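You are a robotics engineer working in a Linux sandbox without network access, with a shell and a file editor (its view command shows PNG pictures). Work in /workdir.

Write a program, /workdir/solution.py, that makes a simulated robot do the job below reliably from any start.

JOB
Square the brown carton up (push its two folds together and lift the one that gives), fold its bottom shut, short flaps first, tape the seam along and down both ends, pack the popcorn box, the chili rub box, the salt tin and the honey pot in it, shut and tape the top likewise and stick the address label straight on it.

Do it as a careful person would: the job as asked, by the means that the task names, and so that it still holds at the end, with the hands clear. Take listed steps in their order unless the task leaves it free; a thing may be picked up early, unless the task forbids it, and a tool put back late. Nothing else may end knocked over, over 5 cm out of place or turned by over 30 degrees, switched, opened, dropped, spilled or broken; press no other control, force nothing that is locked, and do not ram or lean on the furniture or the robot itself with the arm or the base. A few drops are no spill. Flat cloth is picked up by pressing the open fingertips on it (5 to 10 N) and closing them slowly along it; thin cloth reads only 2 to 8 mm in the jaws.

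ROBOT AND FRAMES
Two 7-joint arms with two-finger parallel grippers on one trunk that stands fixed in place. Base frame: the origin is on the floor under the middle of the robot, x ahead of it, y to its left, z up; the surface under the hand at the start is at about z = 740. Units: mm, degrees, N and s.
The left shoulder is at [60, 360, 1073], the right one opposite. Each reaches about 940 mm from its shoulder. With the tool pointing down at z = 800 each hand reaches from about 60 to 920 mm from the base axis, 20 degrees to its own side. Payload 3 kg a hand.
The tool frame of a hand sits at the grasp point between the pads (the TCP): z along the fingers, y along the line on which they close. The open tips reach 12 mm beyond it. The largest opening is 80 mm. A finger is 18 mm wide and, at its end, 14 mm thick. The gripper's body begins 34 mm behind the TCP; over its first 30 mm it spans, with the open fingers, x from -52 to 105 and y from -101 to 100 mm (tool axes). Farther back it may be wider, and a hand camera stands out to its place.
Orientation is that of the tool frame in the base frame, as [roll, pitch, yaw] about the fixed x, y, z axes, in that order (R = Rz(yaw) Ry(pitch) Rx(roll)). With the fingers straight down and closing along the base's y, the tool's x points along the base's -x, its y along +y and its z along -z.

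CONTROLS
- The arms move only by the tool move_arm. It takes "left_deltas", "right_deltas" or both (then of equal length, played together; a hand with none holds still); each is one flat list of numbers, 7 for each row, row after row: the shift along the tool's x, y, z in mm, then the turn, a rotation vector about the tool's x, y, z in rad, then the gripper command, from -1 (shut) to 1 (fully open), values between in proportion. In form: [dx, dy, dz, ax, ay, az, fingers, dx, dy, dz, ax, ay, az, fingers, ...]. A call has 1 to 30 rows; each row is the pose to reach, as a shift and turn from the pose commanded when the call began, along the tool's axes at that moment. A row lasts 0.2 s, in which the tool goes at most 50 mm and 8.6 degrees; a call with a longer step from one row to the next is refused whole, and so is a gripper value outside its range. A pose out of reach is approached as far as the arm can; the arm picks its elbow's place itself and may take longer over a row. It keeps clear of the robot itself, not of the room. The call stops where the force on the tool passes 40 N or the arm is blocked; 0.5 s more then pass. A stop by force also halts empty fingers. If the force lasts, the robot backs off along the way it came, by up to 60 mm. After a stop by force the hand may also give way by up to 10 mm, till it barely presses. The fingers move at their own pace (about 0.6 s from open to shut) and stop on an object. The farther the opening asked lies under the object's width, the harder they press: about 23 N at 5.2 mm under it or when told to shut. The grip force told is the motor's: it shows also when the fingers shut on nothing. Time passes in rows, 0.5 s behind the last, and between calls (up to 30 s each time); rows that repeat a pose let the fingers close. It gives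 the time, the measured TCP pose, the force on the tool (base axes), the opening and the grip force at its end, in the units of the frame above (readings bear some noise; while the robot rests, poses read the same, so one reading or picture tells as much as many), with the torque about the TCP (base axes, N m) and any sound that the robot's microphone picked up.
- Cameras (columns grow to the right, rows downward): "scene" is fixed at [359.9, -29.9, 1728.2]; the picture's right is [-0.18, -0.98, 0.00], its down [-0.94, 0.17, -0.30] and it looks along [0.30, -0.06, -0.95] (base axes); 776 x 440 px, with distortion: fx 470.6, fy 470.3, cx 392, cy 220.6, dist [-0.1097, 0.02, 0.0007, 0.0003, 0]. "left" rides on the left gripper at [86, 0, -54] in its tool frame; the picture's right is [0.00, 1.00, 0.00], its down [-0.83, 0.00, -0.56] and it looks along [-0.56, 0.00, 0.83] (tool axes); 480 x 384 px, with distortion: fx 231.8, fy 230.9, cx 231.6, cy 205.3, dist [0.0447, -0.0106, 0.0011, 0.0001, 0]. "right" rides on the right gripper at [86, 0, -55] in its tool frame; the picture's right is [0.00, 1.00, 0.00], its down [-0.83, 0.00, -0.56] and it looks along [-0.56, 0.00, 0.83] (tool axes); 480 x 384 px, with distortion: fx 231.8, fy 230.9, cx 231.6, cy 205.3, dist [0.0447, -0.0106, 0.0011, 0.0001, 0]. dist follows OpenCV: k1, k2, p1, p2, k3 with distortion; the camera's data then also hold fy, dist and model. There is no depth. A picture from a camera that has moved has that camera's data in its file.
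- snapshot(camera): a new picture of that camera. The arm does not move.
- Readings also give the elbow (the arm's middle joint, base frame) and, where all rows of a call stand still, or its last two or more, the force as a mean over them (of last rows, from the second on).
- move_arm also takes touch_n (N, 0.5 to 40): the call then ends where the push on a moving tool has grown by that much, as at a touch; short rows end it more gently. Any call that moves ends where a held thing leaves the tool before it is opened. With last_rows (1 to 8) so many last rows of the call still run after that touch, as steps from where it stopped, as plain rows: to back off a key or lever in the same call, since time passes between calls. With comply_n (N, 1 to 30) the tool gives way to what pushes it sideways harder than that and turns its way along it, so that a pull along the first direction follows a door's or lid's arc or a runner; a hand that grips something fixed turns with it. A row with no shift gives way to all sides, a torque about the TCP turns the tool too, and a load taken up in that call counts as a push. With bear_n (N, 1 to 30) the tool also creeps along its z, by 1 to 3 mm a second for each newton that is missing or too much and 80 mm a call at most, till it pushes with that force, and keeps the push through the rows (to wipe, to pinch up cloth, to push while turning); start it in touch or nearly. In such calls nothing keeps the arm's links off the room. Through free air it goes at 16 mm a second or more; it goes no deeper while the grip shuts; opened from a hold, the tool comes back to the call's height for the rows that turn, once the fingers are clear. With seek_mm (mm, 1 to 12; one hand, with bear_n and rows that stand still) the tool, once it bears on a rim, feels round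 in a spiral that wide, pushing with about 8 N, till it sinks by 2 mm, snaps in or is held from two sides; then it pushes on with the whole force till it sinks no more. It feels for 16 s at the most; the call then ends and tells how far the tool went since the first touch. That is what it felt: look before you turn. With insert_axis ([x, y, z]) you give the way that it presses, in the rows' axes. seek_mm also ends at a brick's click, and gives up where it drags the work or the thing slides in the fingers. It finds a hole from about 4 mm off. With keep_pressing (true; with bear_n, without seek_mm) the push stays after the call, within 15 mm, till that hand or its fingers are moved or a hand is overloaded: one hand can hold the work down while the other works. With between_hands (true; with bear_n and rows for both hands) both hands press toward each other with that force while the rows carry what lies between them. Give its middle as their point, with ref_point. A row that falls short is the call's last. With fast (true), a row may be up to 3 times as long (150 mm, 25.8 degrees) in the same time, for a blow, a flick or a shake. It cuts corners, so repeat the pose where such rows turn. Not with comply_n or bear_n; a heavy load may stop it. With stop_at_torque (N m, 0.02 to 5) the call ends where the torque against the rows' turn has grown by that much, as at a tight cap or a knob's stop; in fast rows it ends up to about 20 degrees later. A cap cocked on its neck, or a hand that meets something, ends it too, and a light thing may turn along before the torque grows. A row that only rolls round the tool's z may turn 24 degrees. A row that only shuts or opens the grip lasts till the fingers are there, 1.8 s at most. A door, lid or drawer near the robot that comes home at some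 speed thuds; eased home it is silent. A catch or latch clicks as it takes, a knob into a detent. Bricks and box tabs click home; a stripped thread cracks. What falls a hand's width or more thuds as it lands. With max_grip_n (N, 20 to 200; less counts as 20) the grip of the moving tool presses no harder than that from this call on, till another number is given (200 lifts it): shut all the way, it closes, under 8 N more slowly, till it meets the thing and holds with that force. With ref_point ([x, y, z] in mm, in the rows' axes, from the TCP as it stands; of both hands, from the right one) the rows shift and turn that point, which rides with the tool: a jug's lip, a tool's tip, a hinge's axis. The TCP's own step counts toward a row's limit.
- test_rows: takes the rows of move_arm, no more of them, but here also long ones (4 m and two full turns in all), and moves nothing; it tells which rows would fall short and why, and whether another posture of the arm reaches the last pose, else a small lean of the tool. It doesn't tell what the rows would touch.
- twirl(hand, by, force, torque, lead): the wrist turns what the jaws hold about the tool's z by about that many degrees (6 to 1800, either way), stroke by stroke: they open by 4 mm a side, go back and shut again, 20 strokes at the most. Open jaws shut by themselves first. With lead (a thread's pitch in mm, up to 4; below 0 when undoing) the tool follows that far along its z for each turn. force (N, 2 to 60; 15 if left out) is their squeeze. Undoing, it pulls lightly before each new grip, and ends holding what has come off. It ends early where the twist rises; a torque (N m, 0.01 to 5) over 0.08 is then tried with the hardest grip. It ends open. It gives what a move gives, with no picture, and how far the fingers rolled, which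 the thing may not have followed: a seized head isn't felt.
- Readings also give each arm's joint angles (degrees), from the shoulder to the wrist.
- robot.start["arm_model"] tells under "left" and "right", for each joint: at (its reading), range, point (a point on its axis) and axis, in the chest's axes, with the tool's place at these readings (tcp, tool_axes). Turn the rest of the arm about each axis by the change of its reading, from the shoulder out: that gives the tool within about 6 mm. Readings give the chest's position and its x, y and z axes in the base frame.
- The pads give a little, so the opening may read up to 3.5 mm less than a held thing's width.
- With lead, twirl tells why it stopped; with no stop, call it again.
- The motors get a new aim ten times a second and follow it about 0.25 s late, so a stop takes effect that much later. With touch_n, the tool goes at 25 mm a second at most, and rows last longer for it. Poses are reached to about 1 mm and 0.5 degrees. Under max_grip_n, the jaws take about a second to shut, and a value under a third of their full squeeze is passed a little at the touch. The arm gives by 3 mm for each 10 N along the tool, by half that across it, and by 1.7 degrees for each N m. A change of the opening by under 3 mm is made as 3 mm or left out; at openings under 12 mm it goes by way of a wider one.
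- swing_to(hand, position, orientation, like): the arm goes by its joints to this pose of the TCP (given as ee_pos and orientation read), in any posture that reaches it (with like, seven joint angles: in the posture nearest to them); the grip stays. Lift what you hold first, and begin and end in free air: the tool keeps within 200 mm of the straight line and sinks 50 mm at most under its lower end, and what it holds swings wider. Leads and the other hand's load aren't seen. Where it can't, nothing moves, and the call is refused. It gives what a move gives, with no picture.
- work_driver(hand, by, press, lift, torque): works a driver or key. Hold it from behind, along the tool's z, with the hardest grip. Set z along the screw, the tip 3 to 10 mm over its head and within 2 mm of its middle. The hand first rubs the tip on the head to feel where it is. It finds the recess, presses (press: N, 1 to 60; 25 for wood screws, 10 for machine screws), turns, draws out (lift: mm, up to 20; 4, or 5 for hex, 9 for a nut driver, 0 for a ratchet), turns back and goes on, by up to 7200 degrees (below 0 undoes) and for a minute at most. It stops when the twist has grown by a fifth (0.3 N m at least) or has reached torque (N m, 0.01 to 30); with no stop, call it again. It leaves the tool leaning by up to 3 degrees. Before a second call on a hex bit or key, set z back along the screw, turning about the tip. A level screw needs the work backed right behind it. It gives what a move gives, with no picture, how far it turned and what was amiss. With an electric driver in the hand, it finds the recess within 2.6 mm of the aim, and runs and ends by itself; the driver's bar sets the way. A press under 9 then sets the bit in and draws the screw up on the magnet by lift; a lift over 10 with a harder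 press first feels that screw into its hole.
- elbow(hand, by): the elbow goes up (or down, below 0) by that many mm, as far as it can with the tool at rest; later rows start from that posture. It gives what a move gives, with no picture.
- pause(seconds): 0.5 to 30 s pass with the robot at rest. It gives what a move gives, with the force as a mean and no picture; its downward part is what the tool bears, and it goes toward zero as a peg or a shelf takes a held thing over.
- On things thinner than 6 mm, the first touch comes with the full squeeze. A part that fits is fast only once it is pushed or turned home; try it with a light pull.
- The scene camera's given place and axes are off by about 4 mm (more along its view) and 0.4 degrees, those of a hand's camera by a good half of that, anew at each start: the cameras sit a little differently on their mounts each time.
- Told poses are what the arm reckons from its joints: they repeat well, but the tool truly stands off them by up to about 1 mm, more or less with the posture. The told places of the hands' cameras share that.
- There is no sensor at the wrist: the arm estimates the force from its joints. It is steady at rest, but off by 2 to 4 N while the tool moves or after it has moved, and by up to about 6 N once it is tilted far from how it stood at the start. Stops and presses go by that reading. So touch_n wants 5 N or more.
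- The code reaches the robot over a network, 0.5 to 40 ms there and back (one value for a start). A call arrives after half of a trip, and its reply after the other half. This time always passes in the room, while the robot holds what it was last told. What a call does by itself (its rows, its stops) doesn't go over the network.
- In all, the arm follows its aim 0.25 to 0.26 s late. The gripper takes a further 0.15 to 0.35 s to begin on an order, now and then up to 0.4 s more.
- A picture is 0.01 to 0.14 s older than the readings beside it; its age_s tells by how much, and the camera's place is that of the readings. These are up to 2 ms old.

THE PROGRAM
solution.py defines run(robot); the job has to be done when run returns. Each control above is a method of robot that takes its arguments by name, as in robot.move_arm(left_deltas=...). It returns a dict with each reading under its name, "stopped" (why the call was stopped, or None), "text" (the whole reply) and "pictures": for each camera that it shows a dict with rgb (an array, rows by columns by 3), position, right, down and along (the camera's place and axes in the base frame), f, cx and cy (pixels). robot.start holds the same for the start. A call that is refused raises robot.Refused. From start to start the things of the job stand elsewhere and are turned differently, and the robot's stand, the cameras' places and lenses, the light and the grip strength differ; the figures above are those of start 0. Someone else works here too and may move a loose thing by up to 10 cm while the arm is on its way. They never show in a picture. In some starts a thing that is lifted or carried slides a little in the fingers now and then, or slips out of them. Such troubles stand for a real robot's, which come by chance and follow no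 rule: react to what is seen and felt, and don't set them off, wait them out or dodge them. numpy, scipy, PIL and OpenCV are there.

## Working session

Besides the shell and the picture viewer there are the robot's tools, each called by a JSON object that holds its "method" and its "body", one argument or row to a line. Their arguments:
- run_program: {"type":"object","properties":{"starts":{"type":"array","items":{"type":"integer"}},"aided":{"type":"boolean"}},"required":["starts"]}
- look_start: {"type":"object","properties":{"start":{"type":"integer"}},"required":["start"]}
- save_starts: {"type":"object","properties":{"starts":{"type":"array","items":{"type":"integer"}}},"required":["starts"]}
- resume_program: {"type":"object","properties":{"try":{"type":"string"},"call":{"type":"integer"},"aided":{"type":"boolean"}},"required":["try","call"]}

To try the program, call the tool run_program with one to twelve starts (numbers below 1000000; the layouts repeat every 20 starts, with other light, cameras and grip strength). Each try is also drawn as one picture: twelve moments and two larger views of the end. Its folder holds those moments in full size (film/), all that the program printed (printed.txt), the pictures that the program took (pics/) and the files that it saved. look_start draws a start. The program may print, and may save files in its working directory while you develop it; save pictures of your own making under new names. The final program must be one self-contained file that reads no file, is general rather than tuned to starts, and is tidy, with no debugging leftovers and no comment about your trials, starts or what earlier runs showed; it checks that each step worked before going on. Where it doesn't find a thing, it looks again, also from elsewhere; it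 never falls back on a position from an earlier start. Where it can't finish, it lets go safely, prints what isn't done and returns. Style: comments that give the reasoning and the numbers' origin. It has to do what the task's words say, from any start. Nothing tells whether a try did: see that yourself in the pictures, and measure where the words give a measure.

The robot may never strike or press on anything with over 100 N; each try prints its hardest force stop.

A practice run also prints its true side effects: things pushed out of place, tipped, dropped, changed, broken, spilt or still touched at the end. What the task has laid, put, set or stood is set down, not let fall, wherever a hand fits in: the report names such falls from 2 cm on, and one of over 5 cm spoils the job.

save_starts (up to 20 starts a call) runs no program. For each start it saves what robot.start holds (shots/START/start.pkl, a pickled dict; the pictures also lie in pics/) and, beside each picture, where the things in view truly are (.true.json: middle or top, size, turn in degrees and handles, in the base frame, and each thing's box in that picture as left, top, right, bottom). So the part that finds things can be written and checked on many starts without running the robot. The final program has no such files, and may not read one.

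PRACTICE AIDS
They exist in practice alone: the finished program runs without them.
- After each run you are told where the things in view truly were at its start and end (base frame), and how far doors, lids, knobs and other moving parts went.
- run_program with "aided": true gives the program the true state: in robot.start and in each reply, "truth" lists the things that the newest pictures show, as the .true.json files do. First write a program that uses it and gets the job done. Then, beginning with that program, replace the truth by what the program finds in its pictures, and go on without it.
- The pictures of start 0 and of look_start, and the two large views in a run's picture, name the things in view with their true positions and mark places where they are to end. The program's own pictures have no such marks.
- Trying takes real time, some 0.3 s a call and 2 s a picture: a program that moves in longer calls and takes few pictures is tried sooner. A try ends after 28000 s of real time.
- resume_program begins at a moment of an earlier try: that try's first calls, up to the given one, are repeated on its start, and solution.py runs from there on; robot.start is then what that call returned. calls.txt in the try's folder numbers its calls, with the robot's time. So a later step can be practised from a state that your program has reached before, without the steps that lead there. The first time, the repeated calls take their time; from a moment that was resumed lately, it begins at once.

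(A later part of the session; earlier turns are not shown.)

{"method": "run_program", "body": {
  "starts": [200,201,202,203,204,205,206,207,208,209,210,211],
  "aided": false
}}

```text
start 200: the program ran to its end; ended at 747 s after 385 calls; force stops 0; side effects: none; picture: runs/087_start200/film.png
truly, at the start (base frame, mm): popcorn box middle [704.0, 40.0, 771.0], turned -89.0 degrees; brown carton inside top [568.0, -181.0, 818.0], turned -108.0 degrees; chili rub box middle [703.0, 146.0, 768.0], turned -89.0 degrees; salt tin middle [800.0, 45.0, 772.0], turned -89.0 degrees; honey pot middle [799.0, 145.0, 775.0], turned -89.0 degrees; address label middle [541.0, 80.0, 815.0], turned -101.0 degrees; brown carton back wall middle [568.0, -339.0, 751.0], turned to 178.0 degrees (shut 90.0, open 0.0); brown carton back bottom flap middle [481.0, -311.0, 751.0], turned to 0.0 degrees (shut 90.0, open 0.0); brown carton back top flap middle [655.0, -366.0, 751.0], turned to 0.0 degrees (shut 90.0, open 0.0); brown carton front bottom flap middle [526.0, -168.0, 742.0], turned to 0.0 degrees (shut 90.0, open 0.0); brown carton left wall middle [624.0, -162.0, 748.0], turned to 2.0 degrees (shut 90.0, open 0.0); brown carton front top flap middle [700.0, -223.0, 742.0], turned to 0.0 degrees (shut 90.0, open 0.0); brown carton left bottom flap middle [541.0, -136.0, 748.0], turned to 0.0 degrees (shut 90.0, open 0.0); brown carton left top flap middle [707.0, -189.0, 748.0], turned to 0.0 degrees (shut 90.0, open 0.0); red tape gun middle [658.0, -577.0, 769.0], turned 2.0 degrees
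truly, at the end (base frame, mm): brown carton middle [586.0, -141.0, 795.0], turned 11.0 degrees; address label middle [595.0, -180.0, 850.0], turned -79.0 degrees; brown carton back top flap middle [609.0, -255.0, 848.0], turned to 90.3 degrees (shut 90.0, open 0.0); brown carton front top flap middle [593.0, -179.0, 848.0], turned to 90.4 degrees (shut 90.0, open 0.0); brown carton right top flap middle [674.0, -203.0, 843.0], turned to 91.4 degrees (shut 90.0, open 0.0); brown carton left top flap middle [529.0, -230.0, 843.0], turned to 92.3 degrees (shut 90.0, open 0.0); brown carton back wall middle [616.0, -292.0, 795.0], turned to 90.7 degrees (shut 90.0, open 0.0); brown carton right wall middle [711.0, -196.0, 795.0], turned to 89.3 degrees (shut 90.0, open 0.0); brown carton left wall middle [491.0, -238.0, 795.0], turned to 89.3 degrees (shut 90.0, open 0.0); label feeder middle [566.0, 75.0, 777.0], turned -101.0 degrees; red tape gun middle [667.0, -578.0, 769.0], turned 1.0 degrees
truly, parts that move: brown carton back wall turns from 90 (shut) to 0 (open) degrees: 178 at the start, 45 to 178 on the way, 90.7 at the end; brown carton back bottom flap turns from 90 (shut) to 0 (open) degrees: 0 at the start, 0 to 90.3 on the way, 90 at the end; brown carton back top flap turns from 90 (shut) to 0 (open) degrees: 0 at the start, -119.5 to 90.5 on the way, 90.3 at the end; brown carton front bottom flap turns from 90 (shut) to 0 (open) degrees: 0 at the start, 0 to 90.3 on the way, 90 at the end; brown carton left wall turns from 90 (shut) to 0 (open) degrees: 2 at the start, 2 to 135 on the way, 89.3 at the end; brown carton front top flap turns from 90 (shut) to 0 (open) degrees: 0 at the start, -121.3 to 90.5 on the way, 90.4 at the end; brown carton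 left bottom flap turns from 90 (shut) to 0 (open) degrees: 0 at the start, 0 to 143.5 on the way, 89.7 at the end; brown carton left top flap turns from 90 (shut) to 0 (open) degrees: 0 at the start, 0 to 152.4 on the way, 92.3 at the end
The carton is packed, taped and labelled.

start 201: the program ran to its end; ended at 767 s after 383 calls; force stops 0; side effects: none; picture: runs/087_start201/film.png
truly, at the start (base frame, mm): brown carton middle [680.0, -177.0, 742.0], turned -110.0 degrees; popcorn box middle [706.0, 23.0, 771.0], turned -94.0 degrees; brown carton inside top [636.0, -161.0, 818.0], turned -110.0 degrees; chili rub box middle [714.0, 129.0, 768.0], turned -94.0 degrees; salt tin middle [802.0, 19.0, 772.0], turned -94.0 degrees; honey pot middle [809.0, 119.0, 775.0], turned -94.0 degrees; address label middle [532.0, 60.0, 815.0], turned -76.0 degrees; brown carton back bottom flap middle [543.0, -287.0, 751.0], turned to 0.0 degrees (shut 90.0, open 0.0); brown carton right bottom flap middle [534.0, -321.0, 744.0], turned to -0.0 degrees (shut 90.0, open 0.0); brown carton back wall middle [628.0, -318.0, 751.0], turned to 178.0 degrees (shut 90.0, open 0.0); brown carton right wall middle [616.0, -351.0, 744.0], turned to 2.0 degrees (shut 90.0, open 0.0); brown carton front bottom flap middle [594.0, -146.0, 742.0], turned to 0.0 degrees (shut 90.0, open 0.0); label feeder middle [557.0, 66.0, 777.0], turned -76.0 degrees; brown carton back top flap middle [714.0, -349.0, 751.0], turned to 0.0 degrees (shut 90.0, open 0.0); brown carton right top flap middle [699.0, -381.0, 744.0], turned to -0.0 degrees (shut 90.0, open 0.0); brown carton left bottom flap middle [610.0, -114.0, 748.0], turned to 0.0 degrees (shut 90.0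, open 0.0)
truly, at the end (base frame, mm): brown carton middle [583.0, -140.0, 795.0], turned 11.0 degrees; address label middle [594.0, -180.0, 850.0], turned -80.0 degrees; brown carton back top flap middle [608.0, -253.0, 848.0], turned to 90.2 degrees (shut 90.0, open 0.0); brown carton front top flap middle [590.0, -177.0, 848.0], turned to 90.3 degrees (shut 90.0, open 0.0); brown carton left top flap middle [526.0, -228.0, 843.0], turned to 91.2 degrees (shut 90.0, open 0.0); brown carton right top flap middle [672.0, -202.0, 843.0], turned to 91.2 degrees (shut 90.0, open 0.0); brown carton back wall middle [615.0, -290.0, 795.0], turned to 91.5 degrees (shut 90.0, open 0.0); brown carton left wall middle [489.0, -236.0, 795.0], turned to 88.5 degrees (shut 90.0, open 0.0); brown carton right wall middle [709.0, -194.0, 795.0], turned to 88.5 degrees (shut 90.0, open 0.0); label feeder middle [557.0, 66.0, 777.0], turned -76.0 degrees
truly, parts that move: brown carton back bottom flap turns from 90 (shut) to 0 (open) degrees: 0 at the start, -0.1 to 90.4 on the way, 90 at the end; brown carton right bottom flap turns from 90 (shut) to 0 (open) degrees: -0 at the start, -0.7 to 155.9 on the way, 89.7 at the end; brown carton back wall turns from 90 (shut) to 0 (open) degrees: 178 at the start, 45 to 178 on the way, 91.5 at the end; brown carton right wall turns from 90 (shut) to 0 (open) degrees: 2 at the start, 2 to 135 on the way, 88.5 at the end; brown carton front bottom flap turns from 90 (shut) to 0 (open) degrees: 0 at the start, 0 to 90.4 on the way, 90 at the end; brown carton back top flap turns from 90 (shut) to 0 (open) degrees: 0 at the start, -121.3 to 90.4 on the way, 90.2 at the end; brown carton right top flap turns from 90 (shut) to 0 (open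) degrees: -0 at the start, -0 to 150.7 on the way, 91.2 at the end; brown carton left bottom flap turns from 90 (shut) to 0 (open) degrees: 0 at the start, 0 to 145.1 on the way, 89.7 at the end
The carton is packed, taped and labelled.

start 202: the program ran to its end; ended at 892 s after 466 calls; force stops 0; side effects: none; picture: runs/087_start202/film.png
truly, at the start (base frame, mm): brown carton middle [612.0, -204.0, 742.0], turned -107.0 degrees; popcorn box middle [711.0, 33.0, 771.0], turned -91.0 degrees; brown carton inside top [567.0, -190.0, 818.0], turned -107.0 degrees; chili rub box middle [712.0, 139.0, 768.0], turned -91.0 degrees; salt tin middle [807.0, 34.0, 772.0], turned -91.0 degrees; honey pot middle [808.0, 134.0, 775.0], turned -91.0 degrees; address label middle [551.0, 49.0, 815.0], turned -92.0 degrees; brown carton back bottom flap middle [481.0, -320.0, 751.0], turned to 0.0 degrees (shut 90.0, open 0.0); brown carton front bottom flap middle [525.0, -177.0, 742.0], turned to 0.0 degrees (shut 90.0, open 0.0); brown carton left bottom flap middle [539.0, -145.0, 748.0], turned to 0.0 degrees (shut 90.0, open 0.0); label feeder middle [577.0, 49.0, 777.0], turned -92.0 degrees; brown carton right bottom flap middle [474.0, -355.0, 744.0], turned to -0.0 degrees (shut 90.0, open 0.0); brown carton back wall middle [568.0, -347.0, 751.0], turned to 178.0 degrees (shut 90.0, open 0.0); brown carton left wall middle [622.0, -170.0, 748.0], turned to 2.0 degrees (shut 90.0, open 0.0); brown carton right wall middle [558.0, -381.0, 744.0], turned to 2.0 degrees (shut 90.0, open 0.0); brown carton back top flap middle [655.0, -374.0, 751.0], turned to 0.0 degrees (shut 90.0, open 0.0)
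truly, at the end (base frame, mm): brown carton middle [586.0, -139.0, 795.0], turned 11.0 degrees; address label middle [590.0, -179.0, 850.0], turned -79.0 degrees; brown carton front top flap middle [593.0, -177.0, 848.0], turned to 90.3 degrees (shut 90.0, open 0.0); brown carton back top flap middle [610.0, -252.0, 848.0], turned to 90.1 degrees (shut 90.0, open 0.0); brown carton right top flap middle [674.0, -202.0, 844.0], turned to 90.3 degrees (shut 90.0, open 0.0); brown carton left top flap middle [529.0, -228.0, 843.0], turned to 92.3 degrees (shut 90.0, open 0.0); brown carton back wall middle [617.0, -290.0, 795.0], turned to 91.1 degrees (shut 90.0, open 0.0); brown carton right wall middle [712.0, -194.0, 795.0], turned to 88.9 degrees (shut 90.0, open 0.0); brown carton left wall middle [492.0, -235.0, 795.0], turned to 88.9 degrees (shut 90.0, open 0.0); label feeder middle [577.0, 49.0, 777.0], turned -92.0 degrees; red tape gun middle [659.0, -568.0, 769.0], turned -6.0 degrees
truly, parts that move: brown carton back bottom flap turns from 90 (shut) to 0 (open) degrees: 0 at the start, 0 to 90.4 on the way, 90 at the end; brown carton front bottom flap turns from 90 (shut) to 0 (open) degrees: 0 at the start, -0.1 to 90.5 on the way, 90 at the end; brown carton left bottom flap turns from 90 (shut) to 0 (open) degrees: 0 at the start, 0 to 152.7 on the way, 89.7 at the end; brown carton right bottom flap turns from 90 (shut) to 0 (open) degrees: -0 at the start, -0.2 to 146.2 on the way, 89.7 at the end; brown carton back wall turns from 90 (shut) to 0 (open) degrees: 178 at the start, 45 to 178 on the way, 91.1 at the end; brown carton left wall turns from 90 (shut) to 0 (open) degrees: 2 at the start, 2 to 135 on the way, 88.9 at the end; brown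 carton right wall turns from 90 (shut) to 0 (open) degrees: 2 at the start, 2 to 135 on the way, 88.9 at the end; brown carton back top flap turns from 90 (shut) to 0 (open) degrees: 0 at the start, -121.3 to 90.4 on the way, 90.1 at the end
Trouble as I pack the popcorn box: stopped in row 4 (left hand): the held thing left the tool; the commanded pose is now the measured one
Trouble as I pack the popcorn box: stopped in row 6 (left hand): the held thing left the tool; the commanded pose is now the measured one
Trouble as I tape the top: the tape gun has turned in the jaws
The carton is packed, taped and labelled.

start 203: the program ran to its end; ended at 846 s after 434 calls; force stops 0; side effects: none; picture: runs/087_start203/film.png
truly, at the start (base frame, mm): brown carton middle [612.0, -211.0, 742.0], turned -81.0 degrees; popcorn box middle [699.0, 35.0, 771.0], turned -89.0 degrees; brown carton inside top [565.0, -218.0, 818.0], turned -81.0 degrees; chili rub box middle [698.0, 141.0, 768.0], turned -89.0 degrees; salt tin middle [795.0, 39.0, 772.0], turned -89.0 degrees; honey pot middle [794.0, 139.0, 775.0], turned -89.0 degrees; address label middle [520.0, 43.0, 815.0], turned -74.0 degrees; label feeder middle [545.0, 50.0, 777.0], turned -74.0 degrees; gift board middle [747.0, 88.0, 746.0], turned -89.0 degrees; brown carton front bottom flap middle [522.0, -226.0, 742.0], turned to 0.0 degrees (shut 90.0, open 0.0); brown carton left bottom flap middle [520.0, -190.0, 748.0], turned to 0.0 degrees (shut 90.0, open 0.0); brown carton back bottom flap middle [546.0, -373.0, 751.0], turned to 0.0 degrees (shut 90.0, open 0.0); brown carton right bottom flap middle [556.0, -407.0, 744.0], turned to -0.0 degrees (shut 90.0, open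 0.0); brown carton left wall middle [606.0, -176.0, 748.0], turned to 2.0 degrees (shut 90.0, open 0.0); brown carton back wall middle [636.0, -358.0, 751.0], turned to 178.0 degrees (shut 90.0, open 0.0); brown carton left top flap middle [692.0, -162.0, 748.0], turned to 0.0 degrees (shut 90.0, open 0.0)
truly, at the end (base frame, mm): brown carton middle [583.0, -138.0, 795.0], turned 12.0 degrees; address label middle [593.0, -177.0, 850.0], turned -78.0 degrees; brown carton front top flap middle [591.0, -175.0, 848.0], turned to 90.4 degrees (shut 90.0, open 0.0); brown carton back top flap middle [611.0, -250.0, 848.0], turned to 90.2 degrees (shut 90.0, open 0.0); brown carton right top flap middle [673.0, -198.0, 843.0], turned to 91.1 degrees (shut 90.0, open 0.0); brown carton left top flap middle [529.0, -227.0, 842.0], turned to 92.5 degrees (shut 90.0, open 0.0); brown carton back wall middle [619.0, -287.0, 795.0], turned to 91.3 degrees (shut 90.0, open 0.0); brown carton right wall middle [710.0, -189.0, 795.0], turned to 88.7 degrees (shut 90.0, open 0.0); brown carton left wall middle [491.0, -236.0, 795.0], turned to 88.7 degrees (shut 90.0, open 0.0); label feeder middle [545.0, 50.0, 777.0], turned -74.0 degrees
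truly, parts that move: brown carton front bottom flap turns from 90 (shut) to 0 (open) degrees: 0 at the start, 0 to 90.5 on the way, 90 at the end; brown carton left bottom flap turns from 90 (shut) to 0 (open) degrees: 0 at the start, 0 to 144.9 on the way, 89.7 at the end; brown carton back bottom flap turns from 90 (shut) to 0 (open) degrees: 0 at the start, 0 to 90.5 on the way, 90 at the end; brown carton right bottom flap turns from 90 (shut) to 0 (open) degrees: -0 at the start, -0.8 to 155.9 on the way, 90.9 at the end; brown carton left wall turns from 90 (shut) to 0 (open) degrees: 2 at the start, 2 to 135 on the way, 88.7 at the end; brown carton back wall turns from 90 (shut) to 0 (open) degrees: 178 at the start, 45 to 178 on the way, 91.3 at the end; brown carton left top flap turns from 90 (shut) to 0 (open) degrees: 0 at the start, 0 to 152.8 on the way, 92.5 at the end; brown carton back top flap turns from 90 (shut) to 0 (open) degrees: 0 at the start, -121.1 to 90.4 on the way, 90.2 at the end
Trouble as I tape the top: the tape gun has turned in the jaws
The carton is packed, taped and labelled.

start 204: the program ran to its end; ended at 808 s after 421 calls; force stops 0; side effects: none; picture: runs/087_start204/film.png
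truly, at the start (base frame, mm): brown carton middle [614.0, -172.0, 742.0], turned -104.0 degrees; popcorn box middle [706.0, 43.0, 771.0], turned -97.0 degrees; brown carton inside top [568.0, -160.0, 818.0], turned -104.0 degrees; chili rub box middle [718.0, 148.0, 768.0], turned -97.0 degrees; salt tin middle [801.0, 34.0, 772.0], turned -97.0 degrees; honey pot middle [813.0, 134.0, 775.0], turned -97.0 degrees; address label middle [523.0, 71.0, 815.0], turned -88.0 degrees; brown carton back wall middle [576.0, -317.0, 751.0], turned to 178.0 degrees (shut 90.0, open 0.0); brown carton back bottom flap middle [488.0, -294.0, 751.0], turned to 0.0 degrees (shut 90.0, open 0.0); brown carton right wall middle [568.0, -351.0, 744.0], turned to 2.0 degrees (shut 90.0, open 0.0); brown carton right bottom flap middle [483.0, -329.0, 744.0], turned to -0.0 degrees (shut 90.0, open 0.0); brown carton back top flap middle [665.0, -340.0, 751.0], turned to 0.0 degrees (shut 90.0, open 0.0); brown carton right top flap middle [652.0, -373.0, 744.0], turned to -0.0 degrees (shut 90.0, open 0.0); brown carton front bottom flap middle [525.0, -149.0, 742.0], turned to 0.0 degrees (shut 90.0, open 0.0); brown carton left wall middle [622.0, -138.0, 748.0], turned to 2.0 degrees (shut 90.0, open 0.0); brown carton left bottom flap middle [538.0, -116.0, 748.0], turned to 0.0 degrees (shut 90.0, open 0.0)
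truly, at the end (base frame, mm): brown carton middle [588.0, -140.0, 795.0], turned 11.0 degrees; address label middle [596.0, -182.0, 850.0], turned -80.0 degrees; brown carton front top flap middle [595.0, -177.0, 848.0], turned to 90.4 degrees (shut 90.0, open 0.0); brown carton back top flap middle [612.0, -253.0, 848.0], turned to 90.2 degrees (shut 90.0, open 0.0); brown carton right top flap middle [676.0, -202.0, 844.0], turned to 90.8 degrees (shut 90.0, open 0.0); brown carton left top flap middle [531.0, -228.0, 843.0], turned to 91.4 degrees (shut 90.0, open 0.0); brown carton back wall middle [619.0, -290.0, 795.0], turned to 91.1 degrees (shut 90.0, open 0.0); brown carton right wall middle [713.0, -194.0, 795.0], turned to 88.9 degrees (shut 90.0, open 0.0); brown carton left wall middle [493.0, -236.0, 795.0], turned to 88.9 degrees (shut 90.0, open 0.0); label feeder middle [548.0, 71.0, 777.0], turned -88.0 degrees; red tape gun middle [668.0, -538.0, 769.0], turned -16.0 degrees
truly, parts that move: brown carton back wall turns from 90 (shut) to 0 (open) degrees: 178 at the start, 45 to 178 on the way, 91.1 at the end; brown carton back bottom flap turns from 90 (shut) to 0 (open) degrees: 0 at the start, -0.1 to 90.4 on the way, 90 at the end; brown carton right wall turns from 90 (shut) to 0 (open) degrees: 2 at the start, 2 to 135 on the way, 88.9 at the end; brown carton right bottom flap turns from 90 (shut) to 0 (open) degrees: -0 at the start, -0.3 to 152 on the way, 89.7 at the end; brown carton back top flap turns from 90 (shut) to 0 (open) degrees: 0 at the start, -120.4 to 90.4 on the way, 90.2 at the end; brown carton right top flap turns from 90 (shut) to 0 (open) degrees: -0 at the start, -0 to 148.7 on the way, 90.8 at the end; brown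 carton front bottom flap turns from 90 (shut) to 0 (open) degrees: 0 at the start, 0 to 90.4 on the way, 90 at the end; brown carton left wall turns from 90 (shut) to 0 (open) degrees: 2 at the start, 2 to 135 on the way, 88.9 at the end
Trouble as I pack the popcorn box: the fingers have met something at the popcorn box
The carton is packed, taped and labelled.

start 205: the program ran to its end; ended at 928 s after 487 calls; force stops 0; side effects: none; picture: runs/087_start205/film.png
truly, at the start (base frame, mm): brown carton middle [680.0, -177.0, 742.0], turned -126.0 degrees; popcorn box middle [701.0, 49.0, 771.0], turned -104.0 degrees; brown carton inside top [642.0, -150.0, 818.0], turned -126.0 degrees; chili rub box middle [727.0, 152.0, 768.0], turned -104.0 degrees; salt tin middle [795.0, 28.0, 772.0], turned -104.0 degrees; honey pot middle [819.0, 125.0, 775.0], turned -104.0 degrees; address label middle [513.0, 32.0, 815.0], turned -76.0 degrees; brown carton back bottom flap middle [518.0, -245.0, 751.0], turned to 0.0 degrees (shut 90.0, open 0.0); label feeder middle [538.0, 38.0, 777.0], turned -76.0 degrees; brown carton right bottom flap middle [501.0, -275.0, 744.0], turned to -0.0 degrees (shut 90.0, open 0.0); brown carton back wall middle [592.0, -298.0, 751.0], turned to 178.0 degrees (shut 90.0, open 0.0); brown carton right wall middle [571.0, -327.0, 744.0], turned to 2.0 degrees (shut 90.0, open 0.0); brown carton back top flap middle [666.0, -352.0, 751.0], turned to 0.0 degrees (shut 90.0, open 0.0); brown carton right top flap middle [642.0, -378.0, 744.0], turned to -0.0 degrees (shut 90.0, open 0.0); brown carton front bottom flap middle [607.0, -123.0, 742.0], turned to 0.0 degrees (shut 90.0, open 0.0); gift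 board middle [760.0, 89.0, 746.0], turned -104.0 degrees
truly, at the end (base frame, mm): brown carton middle [588.0, -140.0, 795.0], turned 11.0 degrees; address label middle [597.0, -182.0, 850.0], turned -79.0 degrees; brown carton front top flap middle [595.0, -178.0, 848.0], turned to 90.3 degrees (shut 90.0, open 0.0); brown carton back top flap middle [613.0, -253.0, 848.0], turned to 90.2 degrees (shut 90.0, open 0.0); brown carton right top flap middle [677.0, -202.0, 843.0], turned to 91.3 degrees (shut 90.0, open 0.0); brown carton left top flap middle [532.0, -229.0, 843.0], turned to 91.3 degrees (shut 90.0, open 0.0); brown carton back wall middle [621.0, -290.0, 795.0], turned to 91.2 degrees (shut 90.0, open 0.0); brown carton right wall middle [714.0, -194.0, 795.0], turned to 88.8 degrees (shut 90.0, open 0.0); brown carton left wall middle [494.0, -237.0, 795.0], turned to 88.8 degrees (shut 90.0, open 0.0); label feeder middle [538.0, 38.0, 777.0], turned -76.0 degrees; red tape gun middle [663.0, -562.0, 769.0], turned -1.0 degrees
truly, parts that move: brown carton back bottom flap turns from 90 (shut) to 0 (open) degrees: 0 at the start, -0.1 to 90.4 on the way, 90 at the end; brown carton right bottom flap turns from 90 (shut) to 0 (open) degrees: -0 at the start, -0.7 to 144.5 on the way, 89.7 at the end; brown carton back wall turns from 90 (shut) to 0 (open) degrees: 178 at the start, 45 to 178 on the way, 91.2 at the end; brown carton right wall turns from 90 (shut) to 0 (open) degrees: 2 at the start, 2 to 135 on the way, 88.8 at the end; brown carton back top flap turns from 90 (shut) to 0 (open) degrees: 0 at the start, -121.5 to 90.4 on the way, 90.2 at the end; brown carton right top flap turns from 90 (shut) to 0 (open) degrees: -0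 at the start, -0 to 150.8 on the way, 91.3 at the end; brown carton front bottom flap turns from 90 (shut) to 0 (open) degrees: 0 at the start, 0 to 90.5 on the way, 90 at the end; brown carton left bottom flap turns from 90 (shut) to 0 (open) degrees: 0 at the start, 0 to 156.1 on the way, 89.7 at the end
Trouble as I pack the salt tin: stopped in row 6 (left hand): the held thing left the tool; the commanded pose is now the measured one
Trouble as I pack the salt tin: the fingers have met something at the salt tin
Trouble as I tape the top: stopped in row 5 (right hand): the held thing left the tool; the commanded pose is now the measured one
The carton is packed, taped and labelled.

start 206: the program ran to its end; ended at 791 s after 403 calls; force stops 0; side effects: none; picture: runs/087_start206/film.png
truly, at the start (base frame, mm): brown carton middle [645.0, -200.0, 742.0], turned -74.0 degrees; popcorn box middle [686.0, 33.0, 771.0], turned -101.0 degrees; brown carton inside top [600.0, -213.0, 818.0], turned -74.0 degrees; chili rub box middle [706.0, 137.0, 768.0], turned -101.0 degrees; salt tin middle [781.0, 18.0, 772.0], turned -101.0 degrees; honey pot middle [800.0, 116.0, 775.0], turned -101.0 degrees; address label middle [513.0, 78.0, 815.0], turned -90.0 degrees; label feeder middle [539.0, 78.0, 777.0], turned -90.0 degrees; brown carton left bottom flap middle [551.0, -190.0, 748.0], turned to 0.0 degrees (shut 90.0, open 0.0); brown carton front bottom flap middle [557.0, -225.0, 742.0], turned to 0.0 degrees (shut 90.0, open 0.0); brown carton back bottom flap middle [598.0, -369.0, 751.0], turned to 0.0 degrees (shut 90.0, open 0.0); brown carton left wall middle [636.0, -166.0, 748.0], turned to 2.0 degrees (shut 90.0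, open 0.0); brown carton back wall middle [686.0, -344.0, 751.0], turned to 178.0 degrees (shut 90.0, open 0.0); gift board middle [743.0, 76.0, 746.0], turned -101.0 degrees; brown carton right bottom flap middle [612.0, -402.0, 744.0], turned to -0.0 degrees (shut 90.0, open 0.0); brown carton left top flap middle [720.0, -142.0, 748.0], turned to 0.0 degrees (shut 90.0, open 0.0)
truly, at the end (base frame, mm): brown carton middle [585.0, -141.0, 795.0], turned 11.0 degrees; address label middle [599.0, -182.0, 850.0], turned -79.0 degrees; brown carton front top flap middle [593.0, -179.0, 848.0], turned to 90.3 degrees (shut 90.0, open 0.0); brown carton back top flap middle [613.0, -253.0, 848.0], turned to 90.2 degrees (shut 90.0, open 0.0); brown carton right top flap middle [676.0, -204.0, 844.0], turned to 90.4 degrees (shut 90.0, open 0.0); brown carton left top flap middle [530.0, -228.0, 843.0], turned to 91.4 degrees (shut 90.0, open 0.0); brown carton back wall middle [620.0, -291.0, 795.0], turned to 92.5 degrees (shut 90.0, open 0.0); brown carton right wall middle [713.0, -195.0, 795.0], turned to 87.5 degrees (shut 90.0, open 0.0); brown carton left wall middle [493.0, -237.0, 795.0], turned to 87.5 degrees (shut 90.0, open 0.0); label feeder middle [539.0, 78.0, 777.0], turned -90.0 degrees
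truly, parts that move: brown carton left bottom flap turns from 90 (shut) to 0 (open) degrees: 0 at the start, 0 to 151.9 on the way, 89.7 at the end; brown carton front bottom flap turns from 90 (shut) to 0 (open) degrees: 0 at the start, 0 to 90.4 on the way, 90 at the end; brown carton back bottom flap turns from 90 (shut) to 0 (open) degrees: 0 at the start, -0.1 to 90.3 on the way, 90 at the end; brown carton left wall turns from 90 (shut) to 0 (open) degrees: 2 at the start, 2 to 135 on the way, 87.5 at the end; brown carton back wall turns from 90 (shut) to 0 (open) degrees: 178 at the start, 45 to 178 on the way, 92.5 at the end; brown carton right bottom flap turns from 90 (shut) to 0 (open) degrees: -0 at the start, -0.4 to 148.1 on the way, 89.7 at the end; brown carton left top flap turns from 90 (shut) to 0 (open) degrees: 0 at the start, 0 to 151 on the way, 91.4 at the end; brown carton back top flap turns from 90 (shut) to 0 (open) degrees: 0 at the start, -121 to 90.4 on the way, 90.2 at the end
Trouble as I pack the popcorn box: the fingers have met something at the popcorn box
The carton is packed, taped and labelled.

start 207: the program ran to its end; ended at 763 s after 396 calls; force stops 0; side effects: none; picture: runs/087_start207/film.png
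truly, at the start (base frame, mm): brown carton middle [670.0, -190.0, 742.0], turned -100.0 degrees; popcorn box middle [705.0, 12.0, 771.0], turned -95.0 degrees; brown carton inside top [624.0, -182.0, 818.0], turned -100.0 degrees; chili rub box middle [714.0, 118.0, 768.0], turned -95.0 degrees; salt tin middle [801.0, 7.0, 772.0], turned -95.0 degrees; honey pot middle [810.0, 106.0, 775.0], turned -95.0 degrees; address label middle [537.0, 69.0, 815.0], turned -103.0 degrees; label feeder middle [562.0, 63.0, 777.0], turned -103.0 degrees; brown carton back bottom flap middle [554.0, -322.0, 751.0], turned to 0.0 degrees (shut 90.0, open 0.0); brown carton right bottom flap middle [552.0, -357.0, 744.0], turned to -0.0 degrees (shut 90.0, open 0.0); brown carton back wall middle [644.0, -338.0, 751.0], turned to 178.0 degrees (shut 90.0, open 0.0); brown carton right wall middle [638.0, -373.0, 744.0], turned to 2.0 degrees (shut 90.0, open 0.0); brown carton front bottom flap middle [580.0, -174.0, 742.0], turned to 0.0 degrees (shut 90.0, open 0.0); brown carton back top flap middle [734.0, -354.0, 751.0], turned to 0.0 degrees (shut 90.0, open 0.0); brown carton right top flap middle [724.0, -388.0, 744.0], turned to -0.0 degrees (shut 90.0, open 0.0); brown carton left bottom flap middle [590.0, -141.0, 748.0], turned to 0.0 degrees (shut 90.0, open 0.0)
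truly, at the end (base frame, mm): brown carton middle [585.0, -141.0, 795.0], turned 11.0 degrees; address label middle [596.0, -181.0, 850.0], turned -79.0 degrees; brown carton front top flap middle [592.0, -178.0, 848.0], turned to 90.4 degrees (shut 90.0, open 0.0); brown carton back top flap middle [611.0, -253.0, 848.0], turned to 90.2 degrees (shut 90.0, open 0.0); brown carton right top flap middle [674.0, -203.0, 843.0], turned to 91.9 degrees (shut 90.0, open 0.0); brown carton left top flap middle [529.0, -229.0, 843.0], turned to 91.7 degrees (shut 90.0, open 0.0); brown carton back wall middle [618.0, -291.0, 795.0], turned to 91.4 degrees (shut 90.0, open 0.0); brown carton right wall middle [711.0, -195.0, 795.0], turned to 88.6 degrees (shut 90.0, open 0.0); brown carton left wall middle [492.0, -237.0, 795.0], turned to 88.6 degrees (shut 90.0, open 0.0); label feeder middle [562.0, 63.0, 777.0], turned -103.0 degrees; red tape gun middle [663.0, -567.0, 769.0], turned -7.0 degrees
truly, parts that move: brown carton back bottom flap turns from 90 (shut) to 0 (open) degrees: 0 at the start, -0.2 to 90.5 on the way, 90 at the end; brown carton right bottom flap turns from 90 (shut) to 0 (open) degrees: -0 at the start, -0.2 to 153.7 on the way, 89.7 at the end; brown carton back wall turns from 90 (shut) to 0 (open) degrees: 178 at the start, 45 to 178 on the way, 91.4 at the end; brown carton right wall turns from 90 (shut) to 0 (open) degrees: 2 at the start, 2 to 135 on the way, 88.6 at the end; brown carton front bottom flap turns from 90 (shut) to 0 (open) degrees: 0 at the start, 0 to 90.4 on the way, 90 at the end; brown carton back top flap turns from 90 (shut) to 0 (open) degrees: 0 at the start, -122.2 to 90.4 on the way, 90.2 at the end; brown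 carton right top flap turns from 90 (shut) to 0 (open) degrees: -0 at the start, -0 to 151.7 on the way, 91.9 at the end; brown carton left bottom flap turns from 90 (shut) to 0 (open) degrees: 0 at the start, 0 to 146.4 on the way, 89.7 at the end
The carton is packed, taped and labelled.

start 208: the program ran to its end; ended at 803 s after 407 calls; force stops 0; side effects: none; picture: runs/087_start208/film.png
truly, at the start (base frame, mm): brown carton middle [569.0, -193.0, 742.0], turned -75.0 degrees; popcorn box middle [695.0, 52.0, 771.0], turned -89.0 degrees; brown carton inside top [524.0, -205.0, 818.0], turned -75.0 degrees; chili rub box middle [694.0, 158.0, 768.0], turned -89.0 degrees; salt tin middle [791.0, 56.0, 772.0], turned -89.0 degrees; honey pot middle [790.0, 156.0, 775.0], turned -89.0 degrees; address label middle [526.0, 79.0, 815.0], turned -107.0 degrees; brown carton back bottom flap middle [521.0, -362.0, 751.0], turned to 0.0 degrees (shut 90.0, open 0.0); brown carton back wall middle [609.0, -337.0, 751.0], turned to 178.0 degrees (shut 90.0, open 0.0); brown carton right bottom flap middle [534.0, -394.0, 744.0], turned to -0.0 degrees (shut 90.0, open 0.0); brown carton right wall middle [619.0, -371.0, 744.0], turned to 2.0 degrees (shut 90.0, open 0.0); brown carton back top flap middle [697.0, -313.0, 751.0], turned to 0.0 degrees (shut 90.0, open 0.0); brown carton right top flap middle [703.0, -348.0, 744.0], turned to -0.0 degrees (shut 90.0, open 0.0); label feeder middle [551.0, 71.0, 777.0], turned -107.0 degrees; brown carton front bottom flap middle [481.0, -217.0, 742.0], turned to 0.0 degrees (shut 90.0, open 0.0); brown carton left bottom flap middle [476.0, -182.0, 748.0], turned to 0.0 degrees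 (shut 90.0, open 0.0)
truly, at the end (base frame, mm): brown carton middle [584.0, -140.0, 795.0], turned 11.0 degrees; address label middle [593.0, -179.0, 851.0], turned -79.0 degrees; brown carton back top flap middle [609.0, -253.0, 848.0], turned to 90.2 degrees (shut 90.0, open 0.0); brown carton front top flap middle [591.0, -177.0, 848.0], turned to 90.4 degrees (shut 90.0, open 0.0); brown carton right top flap middle [672.0, -202.0, 843.0], turned to 91.3 degrees (shut 90.0, open 0.0); brown carton left top flap middle [527.0, -228.0, 842.0], turned to 92.8 degrees (shut 90.0, open 0.0); brown carton back wall middle [616.0, -290.0, 795.0], turned to 91.2 degrees (shut 90.0, open 0.0); brown carton left wall middle [490.0, -236.0, 795.0], turned to 88.8 degrees (shut 90.0, open 0.0); brown carton right wall middle [710.0, -194.0, 795.0], turned to 88.8 degrees (shut 90.0, open 0.0); label feeder middle [551.0, 71.0, 777.0], turned -107.0 degrees; red tape gun middle [657.0, -576.0, 769.0], turned -6.0 degrees
truly, parts that move: brown carton back bottom flap turns from 90 (shut) to 0 (open) degrees: 0 at the start, -0.1 to 90.5 on the way, 90 at the end; brown carton back wall turns from 90 (shut) to 0 (open) degrees: 178 at the start, 45 to 178 on the way, 91.2 at the end; brown carton right bottom flap turns from 90 (shut) to 0 (open) degrees: -0 at the start, -0.8 to 159.6 on the way, 89.7 at the end; brown carton right wall turns from 90 (shut) to 0 (open) degrees: 2 at the start, 2 to 135 on the way, 88.8 at the end; brown carton back top flap turns from 90 (shut) to 0 (open) degrees: 0 at the start, -122.3 to 90.4 on the way, 90.2 at the end; brown carton right top flap turns from 90 (shut) to 0 (open) degrees: -0 at the start, -0 to 148.4 on the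 way, 91.3 at the end; brown carton front bottom flap turns from 90 (shut) to 0 (open) degrees: 0 at the start, 0 to 90.5 on the way, 90 at the end; brown carton left bottom flap turns from 90 (shut) to 0 (open) degrees: 0 at the start, 0 to 152.9 on the way, 89.8 at the end
Trouble as I fold the bottom's short flaps: the short flaps stand up again
The carton is packed, taped and labelled.

start 209: the program ran to its end; ended at 808 s after 412 calls; force stops 0; side effects: none; picture: runs/087_start209/film.png
truly, at the start (base frame, mm): brown carton middle [604.0, -187.0, 742.0], turned -97.0 degrees; popcorn box middle [711.0, 8.0, 771.0], turned -92.0 degrees; brown carton inside top [557.0, -182.0, 818.0], turned -97.0 degrees; chili rub box middle [716.0, 114.0, 768.0], turned -92.0 degrees; salt tin middle [807.0, 7.0, 772.0], turned -92.0 degrees; honey pot middle [811.0, 107.0, 775.0], turned -92.0 degrees; address label middle [519.0, 20.0, 815.0], turned -70.0 degrees; label feeder middle [544.0, 29.0, 777.0], turned -70.0 degrees; brown carton back bottom flap middle [496.0, -326.0, 751.0], turned to 0.0 degrees (shut 90.0, open 0.0); brown carton back wall middle [586.0, -336.0, 751.0], turned to 178.0 degrees (shut 90.0, open 0.0); brown carton right bottom flap middle [496.0, -361.0, 744.0], turned to -0.0 degrees (shut 90.0, open 0.0); brown carton right wall middle [582.0, -371.0, 744.0], turned to 2.0 degrees (shut 90.0, open 0.0); brown carton back top flap middle [677.0, -347.0, 751.0], turned to 0.0 degrees (shut 90.0, open 0.0); brown carton front bottom flap middle [513.0, -177.0, 742.0], turned to 0.0 degrees (shut 90.0, open 0.0); gift board middle [761.0, 59.0, 746.0], turned -92.0 degrees; brown carton right top flap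 middle [669.0, -381.0, 744.0], turned to -0.0 degrees (shut 90.0, open 0.0)
truly, at the end (base frame, mm): brown carton middle [584.0, -141.0, 795.0], turned 11.0 degrees; address label middle [596.0, -180.0, 850.0], turned -79.0 degrees; brown carton front top flap middle [591.0, -178.0, 848.0], turned to 90.3 degrees (shut 90.0, open 0.0); brown carton back top flap middle [609.0, -254.0, 848.0], turned to 90.2 degrees (shut 90.0, open 0.0); brown carton right top flap middle [673.0, -202.0, 843.0], turned to 91.1 degrees (shut 90.0, open 0.0); brown carton left top flap middle [528.0, -230.0, 843.0], turned to 91.0 degrees (shut 90.0, open 0.0); brown carton back wall middle [616.0, -291.0, 795.0], turned to 91.0 degrees (shut 90.0, open 0.0); brown carton right wall middle [710.0, -195.0, 795.0], turned to 89.0 degrees (shut 90.0, open 0.0); brown carton left wall middle [490.0, -238.0, 795.0], turned to 89.0 degrees (shut 90.0, open 0.0); label feeder middle [544.0, 29.0, 777.0], turned -70.0 degrees; red tape gun middle [667.0, -547.0, 769.0], turned -6.0 degrees
truly, parts that move: brown carton back bottom flap turns from 90 (shut) to 0 (open) degrees: 0 at the start, 0 to 90.4 on the way, 90 at the end; brown carton back wall turns from 90 (shut) to 0 (open) degrees: 178 at the start, 45 to 178 on the way, 91 at the end; brown carton right bottom flap turns from 90 (shut) to 0 (open) degrees: -0 at the start, -0.6 to 152.1 on the way, 89.7 at the end; brown carton right wall turns from 90 (shut) to 0 (open) degrees: 2 at the start, 2 to 135 on the way, 89 at the end; brown carton back top flap turns from 90 (shut) to 0 (open) degrees: 0 at the start, -120.8 to 90.4 on the way, 90.2 at the end; brown carton front bottom flap turns from 90 (shut) to 0 (open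) degrees: 0 at the start, 0 to 90.4 on the way, 90 at the end; brown carton right top flap turns from 90 (shut) to 0 (open) degrees: -0 at the start, -0 to 150.4 on the way, 91.1 at the end; brown carton left bottom flap turns from 90 (shut) to 0 (open) degrees: 0 at the start, 0 to 148 on the way, 89.7 at the end
The carton is packed, taped and labelled.

start 210: the program ran to its end; ended at 805 s after 427 calls; force stops 0; side effects: none; picture: runs/087_start210/film.png
truly, at the start (base frame, mm): brown carton middle [650.0, -186.0, 742.0], turned -121.0 degrees; popcorn box middle [709.0, 43.0, 771.0], turned -104.0 degrees; brown carton inside top [610.0, -162.0, 818.0], turned -121.0 degrees; chili rub box middle [733.0, 146.0, 768.0], turned -104.0 degrees; salt tin middle [803.0, 23.0, 772.0], turned -104.0 degrees; honey pot middle [826.0, 120.0, 775.0], turned -104.0 degrees; address label middle [534.0, 68.0, 815.0], turned -107.0 degrees; brown carton back bottom flap middle [495.0, -267.0, 751.0], turned to 0.0 degrees (shut 90.0, open 0.0); brown carton right bottom flap middle [480.0, -299.0, 744.0], turned to -0.0 degrees (shut 90.0, open 0.0); brown carton back wall middle [573.0, -314.0, 751.0], turned to 178.0 degrees (shut 90.0, open 0.0); brown carton right wall middle [555.0, -345.0, 744.0], turned to 2.0 degrees (shut 90.0, open 0.0); label feeder middle [559.0, 60.0, 777.0], turned -107.0 degrees; brown carton front bottom flap middle [572.0, -139.0, 742.0], turned to 0.0 degrees (shut 90.0, open 0.0); brown carton back top flap middle [651.0, -361.0, 751.0], turned to 0.0 degrees (shut 90.0, open 0.0); brown carton right top flap middle [630.0, -389.0, 744.0], turned to -0.0 degrees (shut 90.0, open 0.0); brown carton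 left bottom flap middle [593.0, -111.0, 748.0], turned to 0.0 degrees (shut 90.0, open 0.0)
truly, at the end (base frame, mm): brown carton middle [584.0, -140.0, 795.0], turned 11.0 degrees; address label middle [593.0, -181.0, 850.0], turned -80.0 degrees; brown carton back top flap middle [607.0, -253.0, 848.0], turned to 90.3 degrees (shut 90.0, open 0.0); brown carton front top flap middle [591.0, -178.0, 848.0], turned to 90.4 degrees (shut 90.0, open 0.0); brown carton left top flap middle [527.0, -229.0, 843.0], turned to 92.2 degrees (shut 90.0, open 0.0); brown carton right top flap middle [672.0, -202.0, 843.0], turned to 91.5 degrees (shut 90.0, open 0.0); brown carton back wall middle [614.0, -291.0, 795.0], turned to 90.4 degrees (shut 90.0, open 0.0); brown carton left wall middle [489.0, -237.0, 795.0], turned to 89.6 degrees (shut 90.0, open 0.0); brown carton right wall middle [709.0, -194.0, 795.0], turned to 89.6 degrees (shut 90.0, open 0.0); label feeder middle [559.0, 60.0, 777.0], turned -107.0 degrees; red tape gun middle [657.0, -580.0, 769.0], turned 11.0 degrees
truly, parts that move: brown carton back bottom flap turns from 90 (shut) to 0 (open) degrees: 0 at the start, 0 to 90.4 on the way, 90 at the end; brown carton right bottom flap turns from 90 (shut) to 0 (open) degrees: -0 at the start, -0.6 to 150.3 on the way, 89.7 at the end; brown carton back wall turns from 90 (shut) to 0 (open) degrees: 178 at the start, 45 to 178 on the way, 90.4 at the end; brown carton right wall turns from 90 (shut) to 0 (open) degrees: 2 at the start, 2 to 135 on the way, 89.6 at the end; brown carton front bottom flap turns from 90 (shut) to 0 (open) degrees: 0 at the start, 0 to 90.4 on the way, 90 at the end; brown carton back top flap turns from 90 (shut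) to 0 (open) degrees: 0 at the start, -121.1 to 90.5 on the way, 90.3 at the end; brown carton right top flap turns from 90 (shut) to 0 (open) degrees: -0 at the start, -0 to 148.2 on the way, 91.5 at the end; brown carton left bottom flap turns from 90 (shut) to 0 (open) degrees: 0 at the start, 0 to 149 on the way, 89.7 at the end
Trouble as I pack the popcorn box: stopped in row 4 (left hand): the held thing left the tool; the commanded pose is now the measured one
Trouble as I pack the salt tin: the salt tin is no longer under the hand
The carton is packed, taped and labelled.

start 211: the program ran to its end; ended at 764 s after 387 calls; force stops 0; side effects: none; picture: runs/087_start211/film.png
truly, at the start (base frame, mm): brown carton middle [634.0, -165.0, 742.0], turned -80.0 degrees; popcorn box middle [698.0, 51.0, 771.0], turned -99.0 degrees; brown carton inside top [587.0, -173.0, 818.0], turned -80.0 degrees; chili rub box middle [715.0, 155.0, 768.0], turned -99.0 degrees; salt tin middle [793.0, 38.0, 772.0], turned -99.0 degrees; honey pot middle [809.0, 137.0, 775.0], turned -99.0 degrees; address label middle [511.0, 47.0, 815.0], turned -93.0 degrees; label feeder middle [537.0, 45.0, 777.0], turned -93.0 degrees; brown carton front bottom flap middle [544.0, -181.0, 742.0], turned to 0.0 degrees (shut 90.0, open 0.0); brown carton left bottom flap middle [542.0, -146.0, 748.0], turned to 0.0 degrees (shut 90.0, open 0.0); brown carton back bottom flap middle [569.0, -329.0, 751.0], turned to 0.0 degrees (shut 90.0, open 0.0); brown carton right bottom flap middle [579.0, -363.0, 744.0], turned to -0.0 degrees (shut 90.0, open 0.0); brown carton left wall middle [628.0, -131.0, 748.0], turned to 2.0 degrees (shut 90.0,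 open 0.0); brown carton back wall middle [659.0, -313.0, 751.0], turned to 178.0 degrees (shut 90.0, open 0.0); gift board middle [754.0, 95.0, 746.0], turned -99.0 degrees; brown carton right wall middle [665.0, -348.0, 744.0], turned to 2.0 degrees (shut 90.0, open 0.0)
truly, at the end (base frame, mm): brown carton middle [587.0, -140.0, 795.0], turned 11.0 degrees; address label middle [596.0, -181.0, 850.0], turned -80.0 degrees; brown carton front top flap middle [594.0, -178.0, 848.0], turned to 90.4 degrees (shut 90.0, open 0.0); brown carton back top flap middle [611.0, -253.0, 848.0], turned to 90.2 degrees (shut 90.0, open 0.0); brown carton right top flap middle [675.0, -202.0, 843.0], turned to 91.1 degrees (shut 90.0, open 0.0); brown carton left top flap middle [530.0, -228.0, 843.0], turned to 91.5 degrees (shut 90.0, open 0.0); brown carton back wall middle [618.0, -291.0, 795.0], turned to 91.0 degrees (shut 90.0, open 0.0); brown carton right wall middle [712.0, -195.0, 795.0], turned to 89.0 degrees (shut 90.0, open 0.0); brown carton left wall middle [493.0, -236.0, 795.0], turned to 89.0 degrees (shut 90.0, open 0.0); label feeder middle [537.0, 45.0, 777.0], turned -93.0 degrees
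truly, parts that move: brown carton front bottom flap turns from 90 (shut) to 0 (open) degrees: 0 at the start, 0 to 90.4 on the way, 90 at the end; brown carton left bottom flap turns from 90 (shut) to 0 (open) degrees: 0 at the start, 0 to 152.7 on the way, 89.7 at the end; brown carton back bottom flap turns from 90 (shut) to 0 (open) degrees: 0 at the start, 0 to 90.4 on the way, 90 at the end; brown carton right bottom flap turns from 90 (shut) to 0 (open) degrees: -0 at the start, -0.5 to 145.8 on the way, 89.7 at the end; brown carton left wall turns from 90 (shut) to 0 (open) degrees: 2 at the start, 2 to 135 on the way, 89 at the end; brown carton back wall turns from 90 (shut) to 0 (open) degrees: 178 at the start, 45 to 178 on the way, 91 at the end; brown carton right wall turns from 90 (shut) to 0 (open) degrees: 2 at the start, 2 to 135 on the way, 89 at the end; brown carton right top flap turns from 90 (shut) to 0 (open) degrees: -0 at the start, -0 to 150.4 on the way, 91.1 at the end
The carton is packed, taped and labelled.
```

View /workdir/runs/087_start202/film.png

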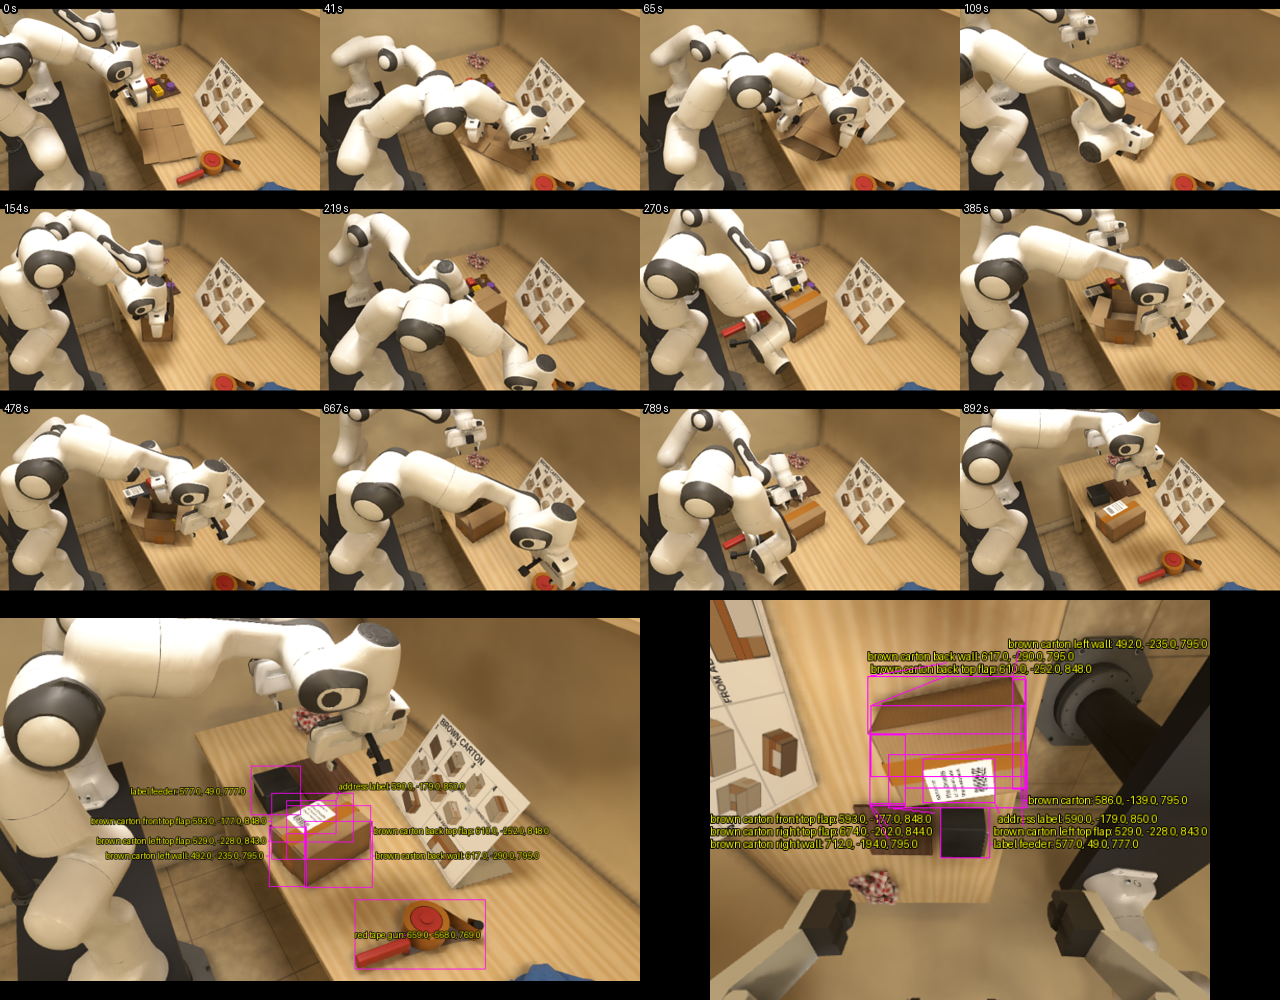

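```bash
cd /workdir; ls runs/087_start202 runs/087_start202/film; ls runs/087_start202/pics | grep png | tr '\n' ' '; cat mont.py; head -5 runs/087_start202/calls.txt | cut -c1-200
```

```text
runs/087_start202:
calls.txt
film
film.png
pics
printed.txt
solution.py

runs/087_start202/film:
00_0s.png
01_41s.png
02_65s.png
03_109s.png
04_154s.png
05_219s.png
06_270s.png
07_385s.png
08_478s.png
09_667s.png
10_789s.png
11_892s.png
000_left.png 000_right.png 000_scene.png 002_right.png 005_right.png 016_right.png 021_left.png 022_right.png 033_left.png 034_right.png 051_left.png 052_right.png 069_left.png 070_right.png 084_left.png 085_right.png 094_left.png 095_right.png 105_left.png 106_right.png 115_left.png 116_right.png 118_right.png 128_right.png 134_right.png 136_right.png 182_left.png 183_right.png 185_left.png 186_right.png 208_left.png 209_right.png 219_left.png 220_right.png 228_left.png 229_right.png 233_left.png 235_left.png 238_left.png 251_left.png 252_right.png 255_left.png 257_left.png 260_left.png 273_left.png 274_right.png 277_left.png 280_left.png 283_left.png 295_left.png 297_left.png 300_left.png 314_left.png 316_left.png 319_left.png 331_left.png 333_left.png 336_left.png 348_left.png 349_right.png 358_left.png 359_right.png 366_left.png 367_right.png 376_left.png 377_right.png 385_left.png 386_right.png 389_right.png 396_right.png 401_right.png 418_left.png 419_right.png 421_right.png 428_right.png 434_right.png 436_right.png 478_left.png 479_right.png 481_left.png 482_right.png 486_right.png 489_left.png 504_left.png 505_right.png 516_left.png 517_right.png import sys
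from PIL import Image, ImageDraw
# usage: mont.py out cols scale files...
out,cols,sc=sys.argv[1],int(sys.argv[2]),float(sys.argv[3]); fs=sys.argv[4:]
ims=[Image.open(f).convert('RGB') for f in fs]
ims=[i.resize((int(i.width*sc),int(i.height*sc)),Image.LANCZOS) for i in ims]
w=max(i.width for i in ims);h=max(i.height for i in ims)
W=Image.new('RGB',(w*cols,h*((len(ims)+cols-1)//cols)))
for k,(i,f) in enumerate(zip(ims,fs)):
    ImageDraw.Draw(i).text((3,3),f.split('/')[-1],fill=(255,0,0)); W.paste(i,((k%cols)*w,(k//cols)*h))
W.save(out)
1 3.1 s move_arm
2 3.1 s snapshot
3 5.5 s move_arm
4 5.5 s snapshot
5 7.1 s move_arm
```

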